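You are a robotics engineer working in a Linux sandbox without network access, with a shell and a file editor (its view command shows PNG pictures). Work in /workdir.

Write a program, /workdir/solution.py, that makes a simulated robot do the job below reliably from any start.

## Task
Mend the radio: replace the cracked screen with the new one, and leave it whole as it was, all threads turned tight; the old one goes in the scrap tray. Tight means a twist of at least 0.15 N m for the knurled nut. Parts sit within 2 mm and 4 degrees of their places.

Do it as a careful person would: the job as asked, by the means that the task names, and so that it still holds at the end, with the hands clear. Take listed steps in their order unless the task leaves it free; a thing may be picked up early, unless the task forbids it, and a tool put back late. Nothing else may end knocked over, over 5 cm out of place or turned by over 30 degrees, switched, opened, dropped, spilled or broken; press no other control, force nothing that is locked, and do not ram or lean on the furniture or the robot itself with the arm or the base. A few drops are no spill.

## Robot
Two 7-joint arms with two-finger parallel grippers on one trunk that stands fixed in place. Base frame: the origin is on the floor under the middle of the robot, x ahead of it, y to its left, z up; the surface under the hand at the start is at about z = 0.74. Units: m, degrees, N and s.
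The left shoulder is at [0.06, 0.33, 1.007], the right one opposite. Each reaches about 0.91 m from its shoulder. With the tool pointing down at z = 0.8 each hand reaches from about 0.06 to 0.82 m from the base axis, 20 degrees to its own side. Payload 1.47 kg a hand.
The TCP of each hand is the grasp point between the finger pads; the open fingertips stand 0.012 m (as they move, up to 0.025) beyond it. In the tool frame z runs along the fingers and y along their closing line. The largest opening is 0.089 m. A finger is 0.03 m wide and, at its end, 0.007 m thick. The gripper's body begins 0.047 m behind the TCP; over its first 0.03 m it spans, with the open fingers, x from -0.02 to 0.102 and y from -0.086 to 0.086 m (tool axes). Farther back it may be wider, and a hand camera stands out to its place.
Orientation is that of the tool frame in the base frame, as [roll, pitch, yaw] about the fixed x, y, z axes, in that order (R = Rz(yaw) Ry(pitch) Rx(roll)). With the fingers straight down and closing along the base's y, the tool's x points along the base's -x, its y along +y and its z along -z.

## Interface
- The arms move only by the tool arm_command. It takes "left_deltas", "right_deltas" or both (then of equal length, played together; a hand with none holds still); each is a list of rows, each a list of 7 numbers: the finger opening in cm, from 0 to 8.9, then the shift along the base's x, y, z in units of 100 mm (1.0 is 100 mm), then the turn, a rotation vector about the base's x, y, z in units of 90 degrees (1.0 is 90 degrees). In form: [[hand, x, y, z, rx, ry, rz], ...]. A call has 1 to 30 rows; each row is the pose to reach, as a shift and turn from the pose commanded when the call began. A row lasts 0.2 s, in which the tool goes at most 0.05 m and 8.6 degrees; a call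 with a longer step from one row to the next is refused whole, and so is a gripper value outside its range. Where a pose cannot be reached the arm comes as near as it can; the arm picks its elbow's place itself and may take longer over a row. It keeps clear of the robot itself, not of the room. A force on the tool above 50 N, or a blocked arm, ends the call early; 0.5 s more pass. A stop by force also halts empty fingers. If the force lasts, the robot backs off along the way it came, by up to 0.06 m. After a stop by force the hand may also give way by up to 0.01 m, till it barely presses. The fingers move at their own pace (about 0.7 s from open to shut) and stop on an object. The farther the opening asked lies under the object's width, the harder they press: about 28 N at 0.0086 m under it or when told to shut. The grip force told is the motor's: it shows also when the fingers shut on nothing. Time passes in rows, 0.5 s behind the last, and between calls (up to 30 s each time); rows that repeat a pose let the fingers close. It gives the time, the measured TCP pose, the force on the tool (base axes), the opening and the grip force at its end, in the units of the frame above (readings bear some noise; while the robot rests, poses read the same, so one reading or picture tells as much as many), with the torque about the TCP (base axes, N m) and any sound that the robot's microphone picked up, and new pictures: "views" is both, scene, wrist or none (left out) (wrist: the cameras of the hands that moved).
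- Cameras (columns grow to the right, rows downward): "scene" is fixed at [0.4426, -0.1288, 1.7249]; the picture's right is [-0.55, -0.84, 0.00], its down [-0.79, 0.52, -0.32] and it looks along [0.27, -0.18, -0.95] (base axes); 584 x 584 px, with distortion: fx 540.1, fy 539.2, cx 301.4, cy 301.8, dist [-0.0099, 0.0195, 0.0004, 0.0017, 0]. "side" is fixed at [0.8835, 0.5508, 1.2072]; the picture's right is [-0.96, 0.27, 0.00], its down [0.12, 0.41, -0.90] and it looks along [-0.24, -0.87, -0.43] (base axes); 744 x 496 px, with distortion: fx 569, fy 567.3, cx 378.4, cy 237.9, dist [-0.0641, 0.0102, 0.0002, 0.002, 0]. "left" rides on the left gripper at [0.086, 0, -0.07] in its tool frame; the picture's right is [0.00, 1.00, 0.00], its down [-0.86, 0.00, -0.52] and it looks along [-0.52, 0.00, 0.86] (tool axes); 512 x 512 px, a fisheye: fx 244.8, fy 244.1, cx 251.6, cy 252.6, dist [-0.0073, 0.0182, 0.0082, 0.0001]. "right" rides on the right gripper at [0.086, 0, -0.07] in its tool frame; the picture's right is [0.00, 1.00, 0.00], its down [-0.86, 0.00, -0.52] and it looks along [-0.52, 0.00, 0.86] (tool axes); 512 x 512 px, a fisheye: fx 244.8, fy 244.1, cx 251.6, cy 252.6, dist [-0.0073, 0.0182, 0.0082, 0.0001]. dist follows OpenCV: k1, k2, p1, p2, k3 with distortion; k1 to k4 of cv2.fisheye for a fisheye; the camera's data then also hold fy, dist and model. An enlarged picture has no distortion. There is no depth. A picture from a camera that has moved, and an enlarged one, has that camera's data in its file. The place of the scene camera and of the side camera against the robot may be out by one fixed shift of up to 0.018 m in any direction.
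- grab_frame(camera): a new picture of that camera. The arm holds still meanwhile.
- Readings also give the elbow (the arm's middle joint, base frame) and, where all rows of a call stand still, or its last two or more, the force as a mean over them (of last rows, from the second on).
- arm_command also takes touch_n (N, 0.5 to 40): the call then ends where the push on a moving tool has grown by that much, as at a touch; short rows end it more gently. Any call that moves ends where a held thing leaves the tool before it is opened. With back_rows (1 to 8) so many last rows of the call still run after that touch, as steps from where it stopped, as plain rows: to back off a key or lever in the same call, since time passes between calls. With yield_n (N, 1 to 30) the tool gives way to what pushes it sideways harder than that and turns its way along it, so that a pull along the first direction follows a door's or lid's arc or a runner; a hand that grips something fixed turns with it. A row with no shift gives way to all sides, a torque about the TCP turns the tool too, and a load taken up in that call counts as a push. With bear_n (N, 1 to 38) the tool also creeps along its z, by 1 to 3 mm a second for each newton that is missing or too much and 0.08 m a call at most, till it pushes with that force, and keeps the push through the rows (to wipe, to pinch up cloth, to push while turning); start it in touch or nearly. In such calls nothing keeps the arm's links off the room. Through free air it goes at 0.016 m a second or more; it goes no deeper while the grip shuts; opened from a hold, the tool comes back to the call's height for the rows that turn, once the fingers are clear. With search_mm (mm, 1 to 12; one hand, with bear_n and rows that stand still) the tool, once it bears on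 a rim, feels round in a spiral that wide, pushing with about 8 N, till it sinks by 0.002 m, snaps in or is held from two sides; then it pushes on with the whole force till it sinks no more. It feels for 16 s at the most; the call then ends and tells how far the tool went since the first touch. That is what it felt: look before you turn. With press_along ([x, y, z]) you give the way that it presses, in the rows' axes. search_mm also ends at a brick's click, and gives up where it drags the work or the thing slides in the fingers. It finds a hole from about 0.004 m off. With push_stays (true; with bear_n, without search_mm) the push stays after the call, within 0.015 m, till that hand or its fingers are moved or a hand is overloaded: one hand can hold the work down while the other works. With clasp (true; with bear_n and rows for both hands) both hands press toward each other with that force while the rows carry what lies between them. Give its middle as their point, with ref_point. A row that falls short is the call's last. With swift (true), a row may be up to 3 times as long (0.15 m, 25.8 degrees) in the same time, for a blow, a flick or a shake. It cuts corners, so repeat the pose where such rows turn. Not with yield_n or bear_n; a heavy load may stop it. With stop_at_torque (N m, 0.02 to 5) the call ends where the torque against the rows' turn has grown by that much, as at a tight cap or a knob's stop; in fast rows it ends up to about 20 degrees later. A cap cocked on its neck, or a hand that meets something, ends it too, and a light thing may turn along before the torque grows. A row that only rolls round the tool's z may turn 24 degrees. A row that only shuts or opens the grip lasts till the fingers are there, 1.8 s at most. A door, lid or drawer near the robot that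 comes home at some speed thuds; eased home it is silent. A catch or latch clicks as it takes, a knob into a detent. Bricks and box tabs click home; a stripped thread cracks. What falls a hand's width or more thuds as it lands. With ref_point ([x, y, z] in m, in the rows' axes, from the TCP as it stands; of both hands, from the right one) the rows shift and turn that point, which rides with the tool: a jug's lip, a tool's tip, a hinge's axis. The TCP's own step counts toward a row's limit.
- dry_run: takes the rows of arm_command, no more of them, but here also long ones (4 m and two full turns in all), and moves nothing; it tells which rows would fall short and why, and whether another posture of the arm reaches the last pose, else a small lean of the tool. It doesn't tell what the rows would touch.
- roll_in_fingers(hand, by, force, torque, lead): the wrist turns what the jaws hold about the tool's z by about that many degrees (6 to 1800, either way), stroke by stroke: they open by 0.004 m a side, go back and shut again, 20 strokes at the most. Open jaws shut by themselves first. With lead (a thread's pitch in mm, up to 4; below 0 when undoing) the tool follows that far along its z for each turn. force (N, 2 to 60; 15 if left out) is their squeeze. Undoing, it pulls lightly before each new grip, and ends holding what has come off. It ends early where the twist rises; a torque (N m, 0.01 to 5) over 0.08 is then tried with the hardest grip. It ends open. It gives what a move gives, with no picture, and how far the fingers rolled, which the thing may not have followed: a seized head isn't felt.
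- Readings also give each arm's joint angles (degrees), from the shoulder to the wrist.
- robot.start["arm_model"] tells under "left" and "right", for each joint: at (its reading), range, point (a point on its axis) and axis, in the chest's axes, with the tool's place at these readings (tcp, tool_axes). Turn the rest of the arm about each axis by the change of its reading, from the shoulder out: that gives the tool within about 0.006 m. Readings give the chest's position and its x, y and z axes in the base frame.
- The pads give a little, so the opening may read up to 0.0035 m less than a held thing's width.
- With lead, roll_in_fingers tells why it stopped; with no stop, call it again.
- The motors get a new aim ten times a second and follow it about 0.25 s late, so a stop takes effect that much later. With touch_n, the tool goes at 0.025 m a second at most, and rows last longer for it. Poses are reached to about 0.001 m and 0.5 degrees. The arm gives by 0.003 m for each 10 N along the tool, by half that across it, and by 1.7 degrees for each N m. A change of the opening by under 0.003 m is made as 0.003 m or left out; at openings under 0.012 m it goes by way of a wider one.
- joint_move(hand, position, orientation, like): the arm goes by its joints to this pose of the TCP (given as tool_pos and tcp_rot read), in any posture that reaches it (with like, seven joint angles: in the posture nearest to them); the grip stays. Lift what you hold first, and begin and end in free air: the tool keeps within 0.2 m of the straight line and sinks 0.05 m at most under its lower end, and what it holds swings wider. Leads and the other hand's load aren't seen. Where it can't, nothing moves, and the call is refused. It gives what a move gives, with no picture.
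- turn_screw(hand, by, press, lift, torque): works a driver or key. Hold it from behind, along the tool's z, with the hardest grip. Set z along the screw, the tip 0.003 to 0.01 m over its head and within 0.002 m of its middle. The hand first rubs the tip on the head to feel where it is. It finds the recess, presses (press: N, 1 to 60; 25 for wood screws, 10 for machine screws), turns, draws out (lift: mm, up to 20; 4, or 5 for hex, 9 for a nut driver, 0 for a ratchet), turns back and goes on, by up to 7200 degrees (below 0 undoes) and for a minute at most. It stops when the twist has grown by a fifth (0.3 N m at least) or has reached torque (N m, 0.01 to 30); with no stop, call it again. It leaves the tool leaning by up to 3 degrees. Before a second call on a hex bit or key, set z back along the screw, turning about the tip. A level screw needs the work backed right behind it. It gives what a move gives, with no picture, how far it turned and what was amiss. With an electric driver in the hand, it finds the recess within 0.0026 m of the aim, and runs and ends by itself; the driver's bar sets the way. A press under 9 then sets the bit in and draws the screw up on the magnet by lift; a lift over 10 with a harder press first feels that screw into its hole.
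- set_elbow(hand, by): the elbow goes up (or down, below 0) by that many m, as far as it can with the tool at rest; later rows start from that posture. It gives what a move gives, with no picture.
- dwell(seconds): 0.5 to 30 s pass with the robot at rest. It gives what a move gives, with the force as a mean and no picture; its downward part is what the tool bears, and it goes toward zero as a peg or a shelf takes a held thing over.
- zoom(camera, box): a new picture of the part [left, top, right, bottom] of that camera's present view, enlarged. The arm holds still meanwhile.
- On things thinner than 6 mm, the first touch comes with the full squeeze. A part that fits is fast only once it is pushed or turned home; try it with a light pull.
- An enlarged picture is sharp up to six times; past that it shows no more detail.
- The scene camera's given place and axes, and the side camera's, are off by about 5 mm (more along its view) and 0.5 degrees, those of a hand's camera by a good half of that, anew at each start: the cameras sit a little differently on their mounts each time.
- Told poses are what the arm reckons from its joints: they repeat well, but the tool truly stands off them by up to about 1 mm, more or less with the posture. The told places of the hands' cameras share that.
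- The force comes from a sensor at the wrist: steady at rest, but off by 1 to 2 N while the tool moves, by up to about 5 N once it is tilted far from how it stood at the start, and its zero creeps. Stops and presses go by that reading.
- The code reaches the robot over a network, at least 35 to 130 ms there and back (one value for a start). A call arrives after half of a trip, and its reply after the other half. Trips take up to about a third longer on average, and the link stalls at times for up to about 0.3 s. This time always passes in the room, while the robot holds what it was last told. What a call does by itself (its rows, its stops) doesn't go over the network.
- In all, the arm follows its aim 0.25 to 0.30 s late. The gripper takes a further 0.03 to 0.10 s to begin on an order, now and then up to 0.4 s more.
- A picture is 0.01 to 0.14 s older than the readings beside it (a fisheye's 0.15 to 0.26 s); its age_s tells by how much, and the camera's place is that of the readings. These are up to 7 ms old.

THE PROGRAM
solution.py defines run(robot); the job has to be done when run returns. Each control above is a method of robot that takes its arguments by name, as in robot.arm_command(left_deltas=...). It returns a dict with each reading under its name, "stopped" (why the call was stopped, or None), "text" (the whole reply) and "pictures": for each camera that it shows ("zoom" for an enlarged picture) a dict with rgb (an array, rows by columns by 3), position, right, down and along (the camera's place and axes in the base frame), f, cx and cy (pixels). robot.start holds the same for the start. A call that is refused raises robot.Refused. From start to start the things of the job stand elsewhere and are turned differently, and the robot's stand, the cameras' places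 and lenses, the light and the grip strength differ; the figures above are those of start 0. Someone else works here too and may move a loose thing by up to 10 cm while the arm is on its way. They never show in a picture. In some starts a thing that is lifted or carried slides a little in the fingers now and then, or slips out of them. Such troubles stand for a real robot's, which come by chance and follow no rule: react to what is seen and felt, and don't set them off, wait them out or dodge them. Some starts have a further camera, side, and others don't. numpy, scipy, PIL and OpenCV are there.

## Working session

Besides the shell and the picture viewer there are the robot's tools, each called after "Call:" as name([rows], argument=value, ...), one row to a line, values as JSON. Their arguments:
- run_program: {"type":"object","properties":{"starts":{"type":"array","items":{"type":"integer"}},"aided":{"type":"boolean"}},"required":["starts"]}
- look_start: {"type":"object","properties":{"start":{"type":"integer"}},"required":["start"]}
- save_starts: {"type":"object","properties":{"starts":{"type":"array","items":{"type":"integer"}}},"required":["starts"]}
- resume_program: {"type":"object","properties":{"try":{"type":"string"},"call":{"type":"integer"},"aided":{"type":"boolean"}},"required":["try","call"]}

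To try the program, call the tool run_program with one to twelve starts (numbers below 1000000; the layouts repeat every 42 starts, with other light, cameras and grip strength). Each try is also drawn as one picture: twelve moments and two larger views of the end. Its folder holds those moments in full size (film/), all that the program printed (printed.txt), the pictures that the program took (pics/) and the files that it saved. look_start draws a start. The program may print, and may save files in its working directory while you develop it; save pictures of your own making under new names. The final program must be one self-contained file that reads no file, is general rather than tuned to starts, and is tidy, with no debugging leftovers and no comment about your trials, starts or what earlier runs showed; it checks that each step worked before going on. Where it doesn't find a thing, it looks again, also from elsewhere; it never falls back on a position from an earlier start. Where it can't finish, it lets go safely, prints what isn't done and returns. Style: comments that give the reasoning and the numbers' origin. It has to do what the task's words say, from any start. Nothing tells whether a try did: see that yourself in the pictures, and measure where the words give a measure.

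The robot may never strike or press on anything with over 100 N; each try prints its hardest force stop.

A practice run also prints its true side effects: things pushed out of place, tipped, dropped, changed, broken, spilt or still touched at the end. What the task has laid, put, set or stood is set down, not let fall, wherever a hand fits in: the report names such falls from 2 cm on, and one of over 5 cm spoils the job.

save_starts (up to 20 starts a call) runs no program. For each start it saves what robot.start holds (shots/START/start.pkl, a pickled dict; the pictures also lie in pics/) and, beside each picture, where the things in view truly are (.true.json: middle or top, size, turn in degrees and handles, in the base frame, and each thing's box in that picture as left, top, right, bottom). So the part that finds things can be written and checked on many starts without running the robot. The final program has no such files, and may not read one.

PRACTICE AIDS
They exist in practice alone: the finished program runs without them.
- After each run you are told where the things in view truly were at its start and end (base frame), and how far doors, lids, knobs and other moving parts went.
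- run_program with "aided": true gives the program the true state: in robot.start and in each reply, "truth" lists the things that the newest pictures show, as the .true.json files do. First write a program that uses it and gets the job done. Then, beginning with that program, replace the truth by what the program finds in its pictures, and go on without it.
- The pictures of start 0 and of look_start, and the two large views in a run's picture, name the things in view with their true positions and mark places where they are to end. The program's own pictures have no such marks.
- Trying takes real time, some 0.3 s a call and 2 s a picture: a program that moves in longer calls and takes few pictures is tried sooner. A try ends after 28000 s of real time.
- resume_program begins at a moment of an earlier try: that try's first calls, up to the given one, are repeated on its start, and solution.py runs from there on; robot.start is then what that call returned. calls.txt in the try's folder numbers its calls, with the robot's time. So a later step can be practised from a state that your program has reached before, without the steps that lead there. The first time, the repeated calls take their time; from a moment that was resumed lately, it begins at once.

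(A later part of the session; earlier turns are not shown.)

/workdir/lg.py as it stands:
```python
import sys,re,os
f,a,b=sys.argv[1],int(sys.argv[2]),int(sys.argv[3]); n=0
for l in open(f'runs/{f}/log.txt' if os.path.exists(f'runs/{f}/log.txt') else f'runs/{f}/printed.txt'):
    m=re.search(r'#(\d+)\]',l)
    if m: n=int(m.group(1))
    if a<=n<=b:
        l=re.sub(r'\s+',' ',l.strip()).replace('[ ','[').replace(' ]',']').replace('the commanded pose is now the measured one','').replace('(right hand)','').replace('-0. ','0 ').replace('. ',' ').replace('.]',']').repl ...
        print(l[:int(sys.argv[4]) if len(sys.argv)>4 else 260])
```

View /workdir/v/m.png

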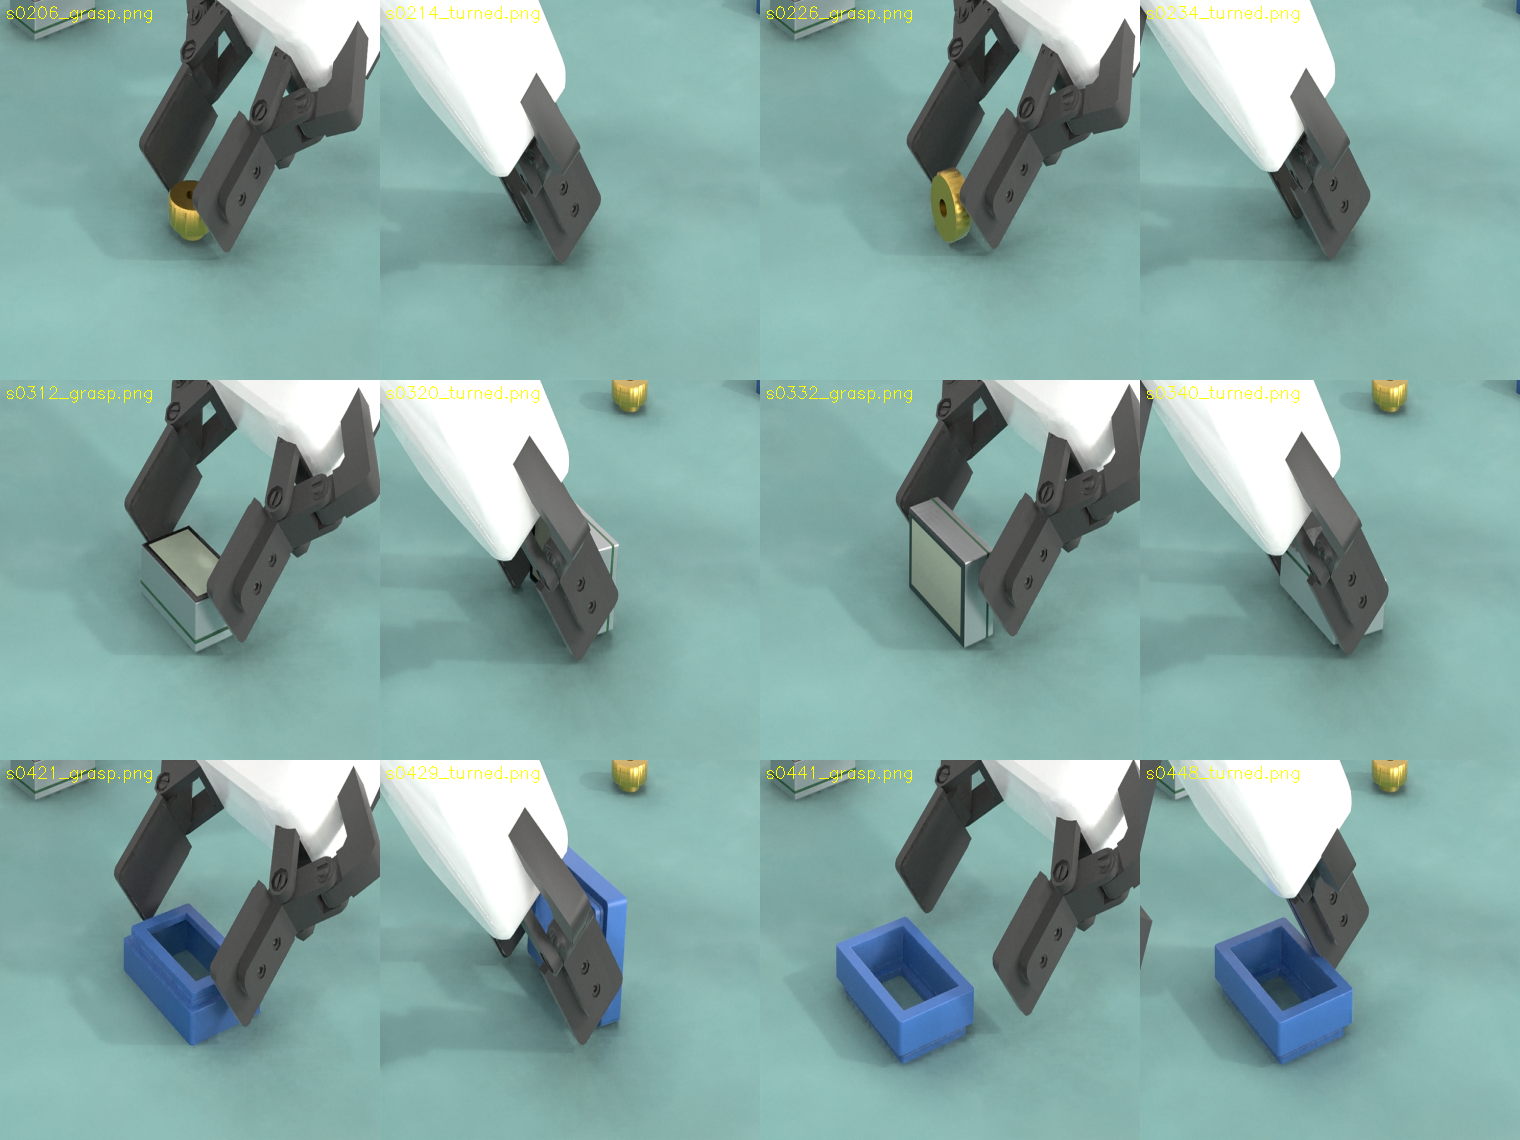

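View /workdir/v/m0.png

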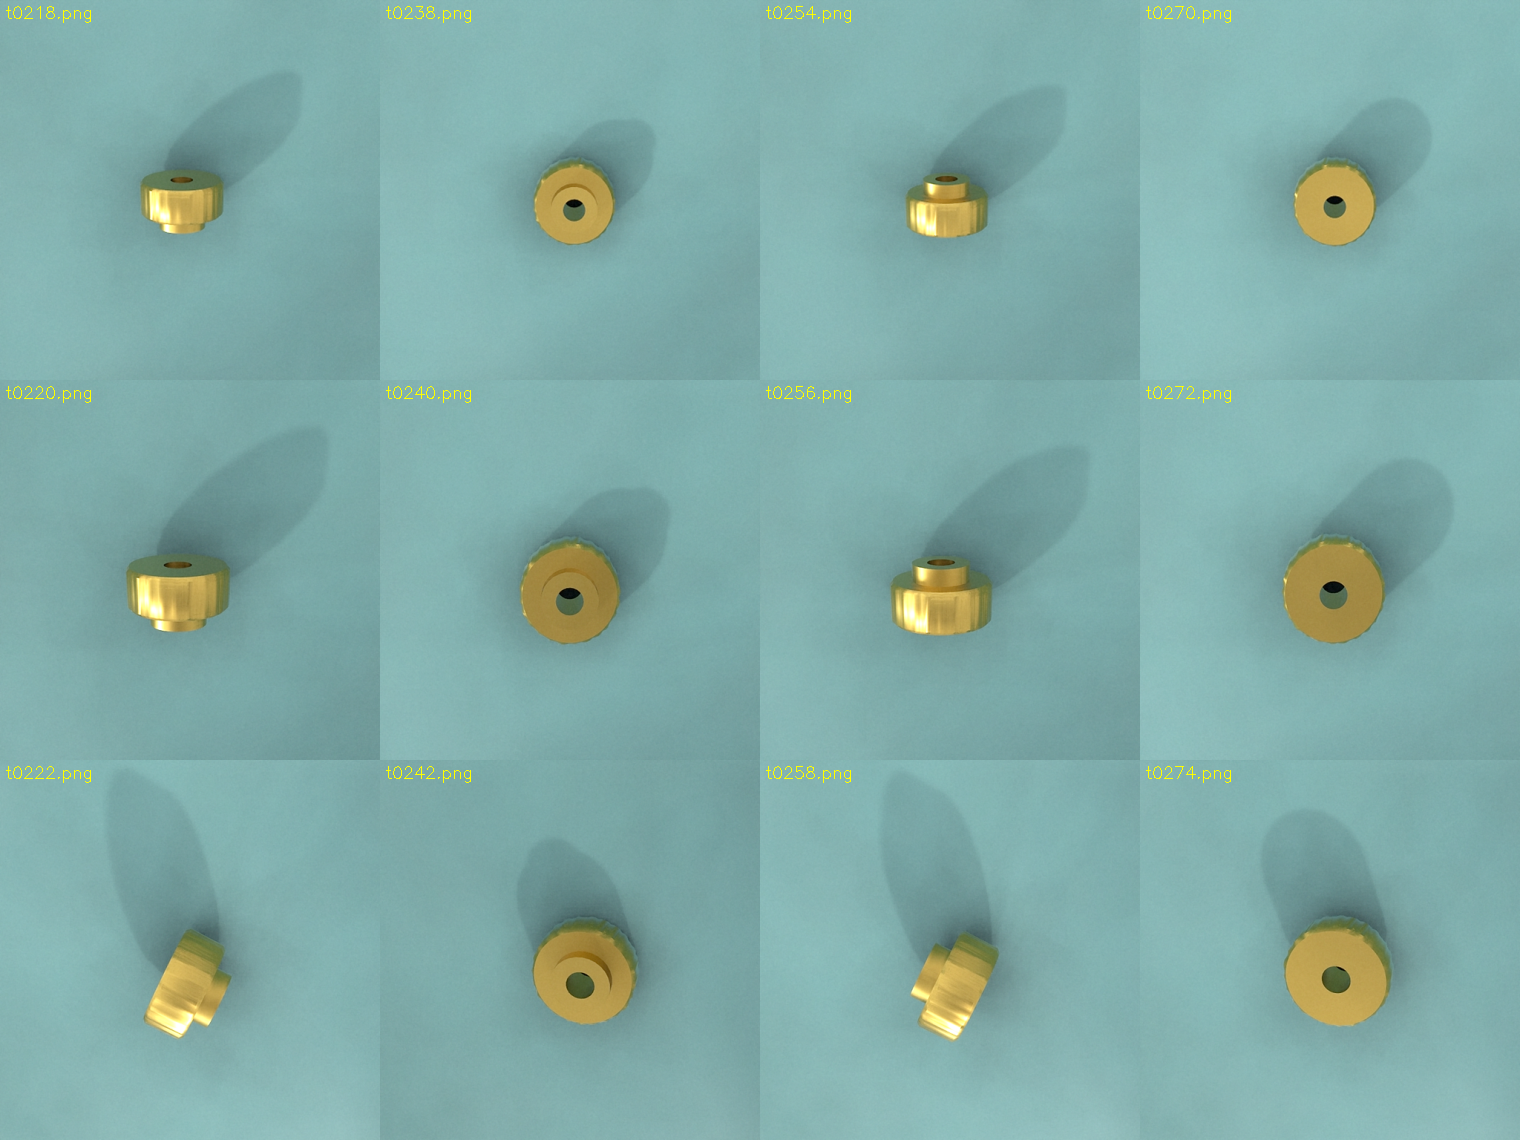

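View /workdir/v/m1.png

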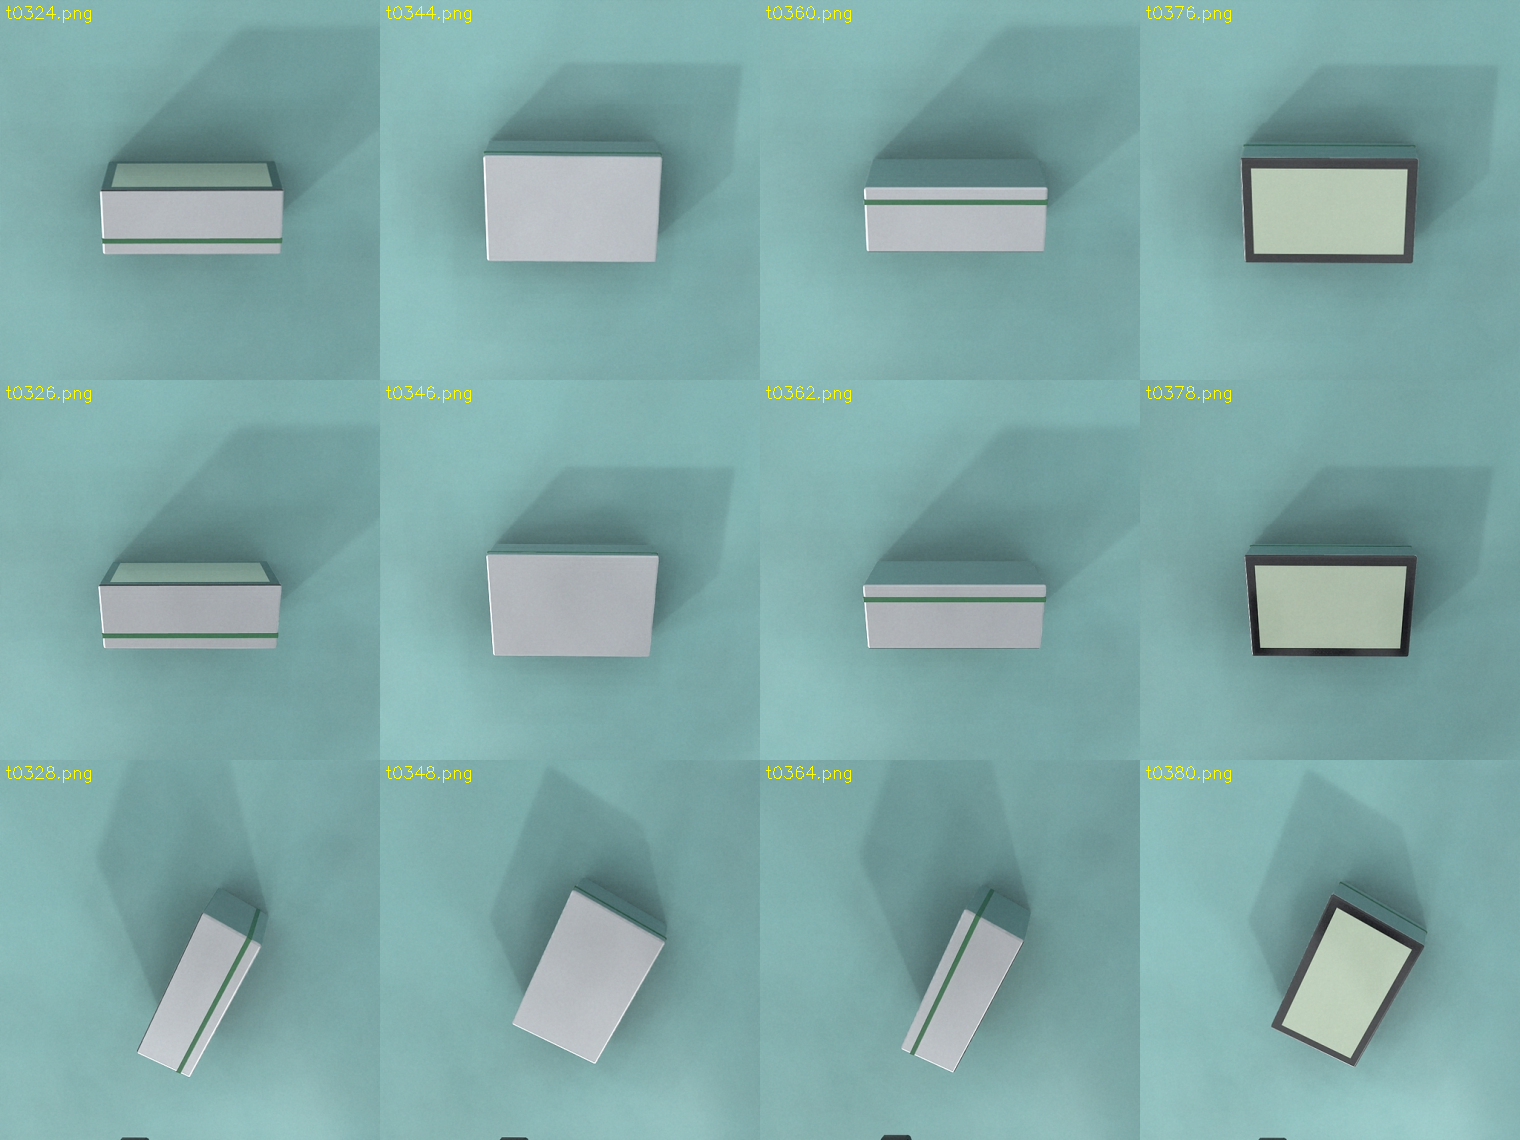

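View /workdir/v/m2.png

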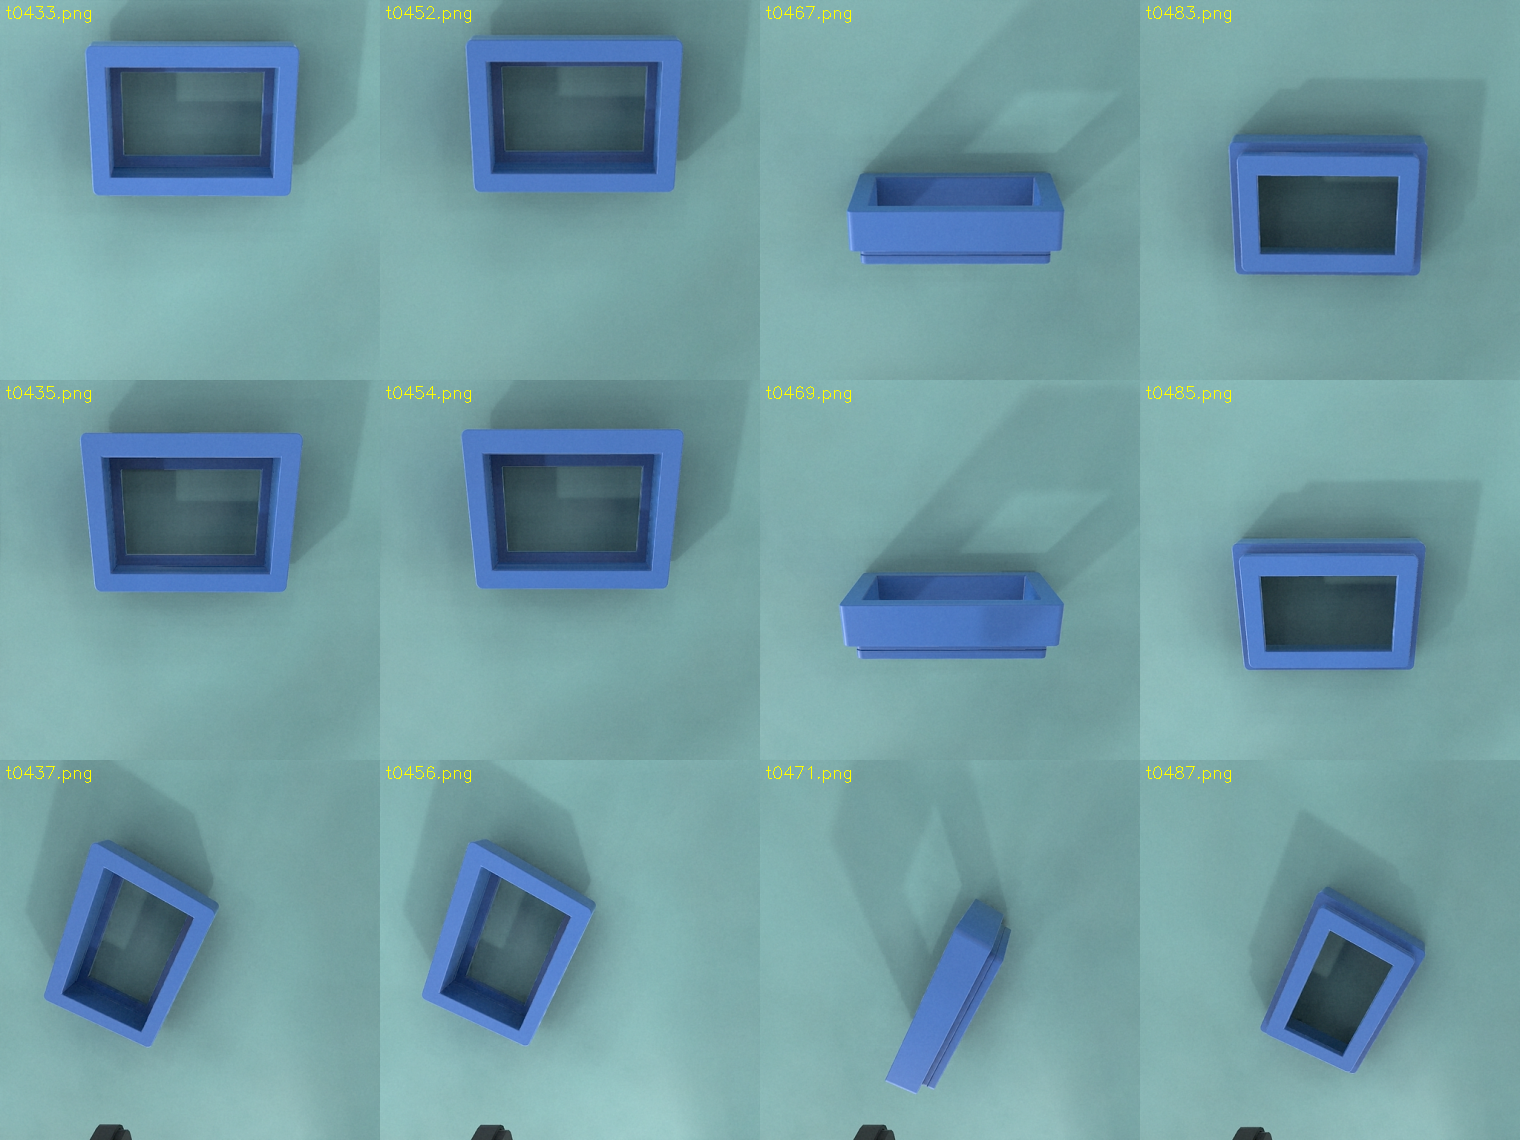

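```bash
cd /workdir && python lg.py 027_start86 486 500 250; python lg.py 027_start86 200 218 220
```

```text
[789.8 #486] r move 11 [8.2 0.12 -0.03 -0.03 0.01 -0.03 -59.97] -> [401.6 12 844.2] [-179.9 0.3 -14.7] F [0.0 0.3 0.1] Mz -0.01 w 0.0821 g 0.0 j -3 18 49 73 |
screen frame 3 487 []
[792.7 #488] r move 11 [8.2 0.03 -0.09 -0.06 -0.01 -0.1 59.91] -> [401.8 11.5 844.1] [180.0 0.0 44.9] F [-0.3 0.0 -0.1] Mz -0.01 w 0.0821 g 0.0 j -13 24 61 20 |
[792.7 #489] recog FRAME sight<look (430.4 41.5 741.1 | 0.0 0.0 -44.9) d (-0.8 1.3 1.1 | 0.0 0.0 0.1) q 1.00 pic 489
[796.5 #490] r move 15 [6.2 28.62 29.82 -0.03 0 0 90.1] -> [430.6 41.4 843.2] [-180.0 -0.2 134.9] F [0.2 -0.1 0.0] Mz 0.0 w 0.0621 g 0.1 j -14 43 70 -58 |
[796.5 #491] fit FRAME confirm<pick (431.0 41.5 738.9 | 0.0 0.0 -45.1) d (0.4 0.4 -2.2 | 0.0 0.0 -0.2) q 0.97 pic 491
[798.0 #492] r move 4 [6.2 0.56 0.02 0.24 -0.04 -0.04 -0.11] -> [431.3 41.9 844.5] [-180.0 -0.2 134.9] F [0.0 -0.1 0.1] Mz 0.0 w 0.0621 g 0.0 j -14 43 70 -58 |
[801.7 #493] r move 16 [6.2 -0.09 -0.13 -78.23 -0.04 -0.04 0] {touch_n: 5} -> [430.4 41.4 766.1] [-180.0 -0.2 134.9] F [-0.2 0.1 0.0] Mz -0.01 w 0.0621 g 0.0 j -9 49 60 -54 |
[803.2 #494] r set_fingers 1 [0 0 0 0 0 0 0] -> [430.5 41.2 766.2] [-180.0 -0.2 134.9] F [0.0 -0.1 -0.2] Mz 0.0 w 0.0453 g 27.7 j -9 49 60 -54 |
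[805.8 #495] r move 10 [0 0 0 78.08 0 0 0] -> [430.9 41.1 844.2] [-180.0 -0.2 134.9] F [-0.3 -0.1 0.0] Mz -0.01 w 0.0453 g 28.0 j -14 43 70 -58 |
[805.8 #496] askew FRAME measure_hold<pick (431.3 40.9 817.5 | 0.0 0.0 -45.3) d (0.2 -0.4 0.6 | 0.0 0.0 -0.2) q 0.91 pic 496
[809.6 #497] r move 15 [0 -125.41 -265.62 0 0.21 0.03 -71.71] -> [305.5 -224.5 844.1] [179.9 -0.2 63.3] F [0.0 0.0 0.0] Mz -0.01 w 0.0453 g 27.4 j -105 47 123 -5 |
[812.7 #498] r move 13 [0 194.45 -75.75 125.97 -0.08 0.2 -63.23] -> [500.1 -300.1 970] [-180.0 0.2 0.2] F [-0.4 0.1 -0.2] Mz 0.0 w 0.0453 g 27.8 j -97 19 108 19 |
Traceback (most recent call last):
File "solution.py" line 1421 in run
try: body(job)
~~~~^^^^^
File "solution.py" line 1408 in body
job.set_down(arm level(home TABLE))
~~~~~~~~~~~~^^^^^^^^^^^^^^^^^^^^^^^^^
File "solution.py" line 974 in set_down
arm.go(arm.above(T @ inv(arm.held)))
~~~~~~^^^^^^^^^^^^^^^^^^^^^^^^^^^^^^
File "solution.py" line 593 in go
self.untwist()
~~~~~~~~~~~~^^
File "solution.py" line 581 in untwist
self.note(self.robot.joint_move(hand=self.side position=position orientation=[180 0 0],
~~~~~~~~~~~~~~~~~~~~~^^^^^^^^^^^^^^^^^^^^^^^^^^^^^^^^^^^^^^^^^^^^^^^^^^^^^^^^^^^^
like=[0 0 0 115 0 65 0]))
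^^^^^^^^^^^^^^^^^^^^^^^^^^^^^^
File "solution.py" line 1326 in call
r = getattr(s._r name)(**k)
~~~~~~~~~~~~^^
Refused: it found no way there; nothing moved

END clock 812.7 calls 499
[326.6 #200] r move 5 [0 0 0 -8.04 0 0 -0] {touch_n: 2.5} -> [429.7 40.9 768.8] [-180.0 -0.1 45.2] F [-0.6 -0.1 0.5] Mz 0.0 w 0.0248 g 28.2 j 16 31 30 16 | stopped in row 3 : TOUCH
[327.8 #201] r set_fingers 1 [4.13 0 0 0 0 0 0] -> [429.7 40.9 768.8] [-180.0 -0.1 45.2] F [-0.3 0.1 0.3] Mz 0.0 w 0.0416 g 0.0 j 16 31 30 16 |
[329.2 #202] r move 4 [4.13 0 0 75.2 0 0 0] -> [429.7 40.7 843.8] [-180.0 -0.2 45.2] F [-0.2 -0.6 -0.1] Mz 0.0 w 0.0416 g 0.0 j 12 22 34 11 |
[332.3 #203] r move 10 [4.13 -7.69 -8.11 0 35.31 -35.12 -0.05] -> [422.5 32.8 843.9] [-179.9 -50.1 44.9] F [0.2 0.1 0.5] Mz 0.02 w 0.0416 g 0.1 j 67 20 -25 13 |
[336.1 #204] r move 16 [4.13 -0.03 -0.12 -75.04 -0.03 0.01 0.01] {touch_n: 5} -> [422.3 32.5 769.2] [-179.9 -50.0 44.9] F [0.4 0.0 0.5] Mz 0.05 w 0.0416 g 0.1 j 63 37 -20 15 |
lower True
[337.2 #207] r set_fingers 1 [0 0 0 0 0 0 0] -> [422.4 32.4 769.1] [-179.9 -50.0 44.9] F [0.1 -0.2 0.5] Mz 0.03 w 0.0248 g 27.8 j 63 37 -20 15 |
[338.8 #208] r move 5 [0 0 0 40 0 0 0] -> [421.9 33.1 808.8] [-179.9 -50.0 44.9] F [0.6 -0.4 0.1] Mz 0.09 w 0.0248 g 27.8 j 64 28 -22 14 |
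[341.7 #209] r move 11 [0 22.5 22.5 -4.14 -60.08 60.13 -0.07] -> [444.6 54.8 805] [179.8 35.2 45.1] F [-0.6 -0.4 -0.5] Mz 0.01 w 0.0244 g 27.9 j 35 60 19 6 |
[343.5 #210] r move 6 [0 0 0 -28 0 0 -0] {touch_n: 4} -> [445 54.9 776.9] [179.7 35.0 45.0] F [-0.7 -0.5 -0.2] Mz 0.02 w 0.0244 g 28.1 j 35 62 18 6 |
[345.3 #211] r move 11 [0 0 0 -20 0 0 0] {touch_n: 2.5} -> [445 54.7 769.2] [179.7 35.1 45.0] F [-0.7 0.2 -0.2] Mz 0.05 w 0.0244 g 27.7 j 35 63 18 6 | stopped in row 7 : TOUCH
[346.4 #212] r move 7 [0 0 0 -12.42 0 0 0] {touch_n: 2.5} -> [445 54.7 769.2] [179.7 35.1 45.0] F [-0.7 0.0 -0.3] Mz 0.04 w 0.0244 g 27.7 j 35 63 18 6 | stopped in row 3 : TOUCH
end (445.0 54.7 769.2 | 179.7 35.1 45.0) of (444.9 54.9 764.8 | 180.0 35.0 44.9)
[347.6 #215] r set_fingers 1 [4.13 0 0 0 0 0 0] -> [444.9 54.7 769.2] [179.7 35.1 45.0] F [-0.5 0.0 -0.8] Mz 0.03 w 0.0416 g 0.1 j 35 63 18 6 |
[348.9 #216] r move 4 [4.13 0 0 74.8 0 0 0] -> [444.8 55.6 843.3] [179.8 35.0 45.1] F [-0.6 -0.1 -0.8] Mz 0.03 w 0.0416 g 0.1 j 36 58 18 6 |
[351.1 #217] r move 8 [4.13 -14.91 -14.91 126 24.75 -24.75 0.07] -> [429.8 39.7 969.8] [-180.0 0.0 45.0] F [-0.1 0.0 0.1] Mz 0.01 w 0.0416 g 0.1 j 22 11 24 3 |
```

```bash
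cd /workdir/runs && for d in 02[2-7]_*; do f=$d/log.txt; [ -f $f ] || f=$d/printed.txt; grep -H -B1 -A1 "like" $f | cut -c1-330 | sed -E 's/\[[^]]*\] \{/{/' ; done | head -40; sed -n 495,500p 027_start86/calls.txt; grep -n "#49[78]" 027_start86/log.txt | cut -c1-700
```

```text
022_start0/log.txt-    [  43.5 #24] r move 13 [   8.88  -60.98 -197.13    0.    -10.14   47.08  -22.99]  -> [ 499.5 -300.1  969.8] [-179.7, 0.0, -0.1] F [-0.2, 0.3, -0.1] Mz 0.0 w 0.0888 g 0.0 j -90 -48 74 -32 | 
022_start0/log.txt:    [  46.1 #25] r go 1 {'hand': 'right', 'position': [0.5, -0.3, 0.97], 'orientation': [180, 0, 0], 'like': [0, 0, 0, 115, 0, 65, 0]} -> [ 500.  -300.3  969.8] [-179.9, -0.1, 0.1] F [-0.1, 0.3, 0.2] Mz 0.01 w 0.0888 g 0.1 j 1 -5 2 3 | 
022_start0/log.txt-    [  49.4 #26] r move 13 [  8.88  60.89 197.48   0.2   10.1  -46.98  22.83]  -> [ 560.6 -102.9  970.2] [-180.0, -47.6, 24.1] F [0.1, 1.0, 3.1] Mz -0.1 w 0.0888 g 0.0 j 15 -1 9 -2 | 
022_start10/log.txt-    [  43.2 #24] r move 13 [   8.89  -65.56 -186.63   -0.03  -10.14   49.6   -21.7 ]  -> [ 499.6 -300.3  970.6] [-180.0, 0.0, -0.2] F [-0.2, -0.3, 0.3] Mz 0.0 w 0.0889 g 0.1 j -86 -39 75 -26 | 
022_start10/log.txt:    [  45.7 #25] r go 1 {'hand': 'right', 'position': [0.5, -0.3, 0.97], 'orientation': [180, 0, 0], 'like': [0, 0, 0, 115, 0, 65, 0]} -> [ 500.2 -300.2  969.9] [-179.9, -0.2, -0.2] F [-0.2, -0.5, 0.2] Mz 0.01 w 0.0889 g 0.1 j 2 -5 1 3 | 
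022_start10/log.txt-    [  49.0 #26] r move 13 [  8.89  65.26 187.02   0.1    9.97 -49.43  21.85]  -> [ 565.1 -113.3  969.9] [179.6, -50.1, 23.6] F [0.0, 0.0, -0.1] Mz 0.02 w 0.0889 g 0.1 j 9 -1 13 0 | 
022_start11/log.txt-    [  47.6 #26] r move 15 [   8.88 -101.   -458.2    69.3   -14.08   36.41  -40.44]  -> [ 499.9 -300.2  970.4] [-180.0, -0.2, -0.1] F [-0.1, 0.2, 0.0] Mz 0.0 w 0.0888 g 0.0 j -30 31 52 -154 | 
022_start11/log.txt:    [  52.8 #27] r go 1 {'hand': 'right', 'position': [0.5, -0.3, 0.97], 'orientation': [180, 0, 0], 'like': [0, 0, 0, 115, 0, 65, 0]} -> [ 500.  -300.   970.2] [180.0, -0.1, 0.2] F [0.0, -0.1, -0.1] Mz 0.0 w 0.0888 g 0.1 j -6 -5 9 2 | 
022_start11/log.txt-    [  56.8 #28] r move 17 [   8.88  161.    511.63 -100.37   11.01  -28.51   40.86]  -> [661.  210.9 869.3] [-179.9, -30.0, 41.8] F [-0.4, -1.4, 0.4] Mz 0.05 w 0.0888 g 0.1 j 31 59 19 11 | 
--
022_start11/log.txt-    [ 643.8 #385] r move 18 [   0.   -118.6  -305.8   124.2     9.85  -13.23  -37.34]  -> [ 499.1 -301.3  970.2] [179.7, 0.1, -0.1] F [-0.2, 0.0, -0.1] Mz 0.02 w 0.0241 g 27.9 j 19 -5 -15 5 | 
022_start11/log.txt:    [ 645.0 #386] r go 1 {'hand': 'right', 'position': [0.5, -0.3, 0.97], 'orientation': [180, 0, 0], 'like': [0, 0, 0, 115, 0, 65, 0]} -> [ 500.2 -299.9  970.6] [179.7, 0.1, 0.0] F [-0.5, 0.1, -0.2] Mz 0.01 w 0.0241 g 28.5 j 5 -5 -1 4 | 
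022_start11/log.txt-    [ 648.7 #387] r move 18 [   0.    120.28  307.29 -126.06  -13.45   19.64   36.95]  -> [607.7 -23.6 856.1] [174.2, 20.2, 32.7] F [-0.2, 0.2, -0.1] Mz 0.02 w 0.0241 g 27.6 j 29 70 9 0 | 
022_start22/log.txt-    [  48.0 #26] r move 15 [   8.88  -95.2  -435.1    64.7   -12.13   32.64  -39.83]  -> [ 499.9 -299.7  969.7] [179.8, 0.1, -0.1] F [-0.1, 0.3, -0.1] Mz 0.02 w 0.0888 g 0.0 j -30 32 53 -153 | 
022_start22/log.txt:    [  52.6 #27] r go 1 {'hand': 'right', 'position': [0.5, -0.3, 0.97], 'orientation': [180, 0, 0], 'like': [0, 0, 0, 115, 0, 65, 0]} -> [ 500.1 -299.9  970. ] [-179.9, -0.1, 0.2] F [-0.4, 0.3, -0.3] Mz 0.02 w 0.0888 g 0.0 j -4 -5 8 3 | 
022_start22/log.txt-    [  56.4 #28] r move 16 [  8.88 151.29 485.75 -95.22   8.87 -23.83  40.22]  -> [651.3 185.4 874.7] [-180.0, -24.8, 40.9] F [-0.3, 0.0, 0.5] Mz 0.0 w 0.0888 g 0.0 j 32 55 15 8 | 
022_start37/log.txt-    [  46.5 #26] r move 12 [   8.88 -200.6  -263.5    58.     -8.71   39.76  -23.66]  -> [ 499.7 -299.9  969.7] [179.9, 0.1, -0.1] F [-0.1, -0.1, -0.2] Mz -0.01 w 0.0888 g 0.1 j 137 -51 -94 -134 | 
022_start37/log.txt:    [  51.1 #27] r go 1 {'hand': 'right', 'position': [0.5, -0.3, 0.97], 'orientation': [180, 0, 0], 'like': [0, 0, 0, 115, 0, 65, 0]} -> [ 499.7 -300.3  969.9] [-179.8, 0.0, 0.1] F [-1.1, -0.3, -0.3] Mz -0.02 w 0.0888 g 0.1 j 3 -5 0 3 | 
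022_start37/log.txt-    [  54.7 #28] r move 15 [  8.88 299.07 309.3  -98.86   6.28 -29.57  23.93]  -> [799.1   9.3 871.4] [-179.9, -29.9, 24.4] F [-0.2, -0.3, 0.7] Mz 0.03 w 0.0888 g 0.1 j 20 59 8 4 | 
026_start87/log.txt-    [  46.2 #26] r move 14 [   8.88 -254.69 -334.44   92.79   -6.04   24.54  -27.32]  -> [ 500.  -299.6  969.7] [-180.0, -0.1, 0.0] F [0.2, -0.2, -0.1] Mz 0.0 w 0.0888 g 0.0 j -87 -42 74 -28 | 
026_start87/log.txt:    [  48.8 #27] r go 1 {'hand': 'right', 'position': [0.5, -0.3, 0.97], 'orientation': [180, 0, 0], 'like': [0, 0, 0, 115, 0, 65, 0]} -> [ 500.  -300.   969.2] [179.9, 0.2, -0.1] F [0.1, -0.1, 0.0] Mz 0.0 w 0.0888 g 0.0 j 0 -5 3 3 | 
026_start87/log.txt-    [  52.2 #28] r move 14 [  8.88 254.73 334.37 -92.03   6.16 -24.69  27.35]  -> [754.8  34.2 877.3] [-180.0, -25.1, 27.8] F [0.0, 0.0, -0.1] Mz 0.0 w 0.0888 g 0.1 j 21 54 11 5 | 
026_start92/log.txt-    [  50.7 #30] r move 11 [   8.88  -49.31 -221.1     0.09   -6.97   28.72  -26.59]  -> [ 500.1 -299.5  970.1] [179.8, 0.0, 0.1] F [0.0, -0.1, 0.2] Mz 0.0 w 0.0888 g 0.1 j -88 -44 74 -30 | 
026_start92/log.txt:    [  53.2 #31] r go 1 {'hand': 'right', 'position': [0.5, -0.3, 0.97], 'orientation': [180, 0, 0], 'like': [0, 0, 0, 115, 0, 65, 0]} -> [ 499.8 -300.2  969.8] [-179.7, 0.1, -0.2] F [-0.1, 0.0, 0.1] Mz 0.01 w 0.0888 g 0.0 j 2 -5 1 3 | 
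026_start92/log.txt-    [  56.0 #32] r move 11 [  8.88  49.52 221.34   0.2    6.62 -28.9   26.69]  -> [549.4 -78.6 970.7] [179.4, -29.4, 27.4] F [0.1, -0.4, -0.1] Mz 0.03 w 0.0888 g 0.1 j 14 -1 13 0 | 
--
026_start92/log.txt-    [ 423.2 #259] r move 9 [  3.11 -98.91 144.08 126.12   0.01  -0.09 -15.12]  -> [ 500.4 -300.1  970.1] [-179.8, 0.0, 0.2] F [0.2, -0.1, -0.4] Mz 0.01 w 0.0312 g 0.0 j -116 10 122 11 | 
026_start92/log.txt:    [ 426.4 #260] r go 1 {'hand': 'right', 'position': [0.5, -0.3, 0.97], 'orientation': [180, 0, 0], 'like': [0, 0, 0, 115, 0, 65, 0]} -> [ 500.  -300.1  969.8] [179.9, -0.1, 0.0] F [0.0, -0.1, -0.2] Mz 0.01 w 0.0312 g 0.0 j 2 -5 1 3 | 
026_start92/log.txt-    [ 428.8 #261] r move 9 [   3.11   99.   -143.84 -125.8     0.09    0.11   15.21]  -> [ 599.  -444.   844.1] [-179.9, 0.2, 15.3] F [0.1, -0.3, -0.4] Mz 0.01 w 0.0312 g 0.1 j -8 23 -3 -28 | 
026_start93/log.txt-    [  42.7 #24] r move 14 [   8.87   -6.86 -290.63    0.09  -15.63   48.59  -33.32]  -> [ 500.  -300.9  970.5] [-179.9, 0.2, -0.3] F [-0.1, 0.0, 0.2] Mz 0.01 w 0.0887 g 0.0 j -92 -50 73 -33 | 
026_start93/log.txt:    [  45.3 #25] r go 1 {'hand': 'right', 'position': [0.5, -0.3, 0.97], 'orientation': [180, 0, 0], 'like': [0, 0, 0, 115, 0, 65, 0]} -> [ 500.2 -299.8  969.7] [-180.0, -0.2, 0.0] F [-0.3, 0.4, 0.0] Mz 0.0 w 0.0887 g 0.1 j 1 -5 2 3 | 
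026_start93/log.txt-    [  48.7 #26] r move 14 [  8.87   6.72 290.36   0.3   15.57 -48.43  33.32]  -> [506.9  -9.8 970.3] [179.8, -50.0, 35.7] F [0.0, 0.2, 1.0] Mz -0.01 w 0.0887 g 0.1 j 22 -1 13 1 | 
026_start98/log.txt-    [  40.5 #24] r move 8 [   8.9   -65.45 -187.01   -0.06   -2.66   12.73  -23.23]  -> [ 499.6 -300.1  969.7] [-180.0, 0.0, 0.2] F [-0.3, -0.1, -0.3] Mz 0.0 w 0.089 g 0.1 j -92 -52 73 -35 | 
026_start98/log.txt:    [  43.1 #25] r go 1 {'hand': 'right', 'position': [0.5, -0.3, 0.97], 'orientation': [180, 0, 0], 'like': [0, 0, 0, 115, 0, 65, 0]} -> [ 500.  -299.9  969.8] [-179.8, 0.1, 0.2] F [-0.2, 0.0, 0.1] Mz 0.0 w 0.089 g 0.1 j 1 -5 2 3 | 
026_start98/log.txt-    [  45.3 #26] r move 8 [  8.9   65.34 187.     0.2    2.48 -12.92  22.93]  -> [ 565.1 -112.7  970.5] [179.9, -13.0, 23.2] F [-0.1, -0.1, 0.1] Mz 0.0 w 0.089 g 0.1 j 11 6 12 1 | 
026_start99/log.txt-    [  44.4 #24] r move 15 [   8.87  -27.9  -259.3    -0.4   -17.24   57.93  -29.42]  -> [ 499.7 -299.7  969.8] [180.0, 0.2, 0.0] F [0.2, 0.0, 0.0] Mz 0.0 w 0.0887 g 0.0 j -37 38 67 -146 | 
026_start99/log.txt:    [  48.5 #25] r go 1 {'hand': 'right', 'position': [0.5, -0.3, 0.97], 'orientation': [180, 0, 0], 'like': [0, 0, 0, 115, 0, 65, 0]} -> [ 500.1 -299.8  969.9] [-179.8, 0.0, -0.1] F [0.1, -0.2, 0.2] Mz 0.0 w 0.0887 g 0.2 j 0 -5 3 3 | 
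026_start99/log.txt-    [  52.1 #26] r move 15 [  8.87  26.63 260.78   0.1   16.42 -58.24  28.95]  -> [526.3 -39.4 970.3] [-180.0, -59.8, 31.7] F [0.7, 0.8, -0.1] Mz -0.03 w 0.0887 g 0.1 j 6 4 27 -4 | 
027_start86/log.txt-    [ 645.9 #399] r move 10 [  4.88 231.72 -59.11 126.15   0.03   0.01 -23.2 ]  -> [ 499.9 -300.   969.9] [179.9, 0.0, 0.1] F [-0.1, -0.1, 0.2] Mz 0.0 w 0.0488 g 0.0 j -101 16 110 17 | 
027_start86/log.txt:    [ 649.0 #400] r go 1 {'hand': 'right', 'position': [0.5, -0.3, 0.97], 'orientation': [180, 0, 0], 'like': [0, 0, 0, 115, 0, 65, 0]} -> [ 500.4 -300.3  969.9] [179.8, 0.0, -0.1] F [-0.1, -0.2, 0.1] Mz -0.01 w 0.0488 g 0.2 j -6 -5 9 3 | 
495 805.8 s arm_command
496 805.9 s zoom
497 809.6 s arm_command
498 812.7 s arm_command
288:    [ 809.6 #497] r move 15 [   0.   -125.41 -265.62    0.      0.21    0.03  -71.71]  -> [ 305.5 -224.5  844.1] [179.9, -0.2, 63.3] F [0.0, 0.0, 0.0] Mz -0.01 w 0.0453 g 27.4 j -105 47 123 -5 | 
289:    [ 812.7 #498] r move 13 [  0.   194.45 -75.75 125.97  -0.08   0.2  -63.23]  -> [ 500.1 -300.1  970. ] [-180.0, 0.2, 0.2] F [-0.4, 0.1, -0.2] Mz 0.0 w 0.0453 g 27.8 j -97 19 108 19 | 
```

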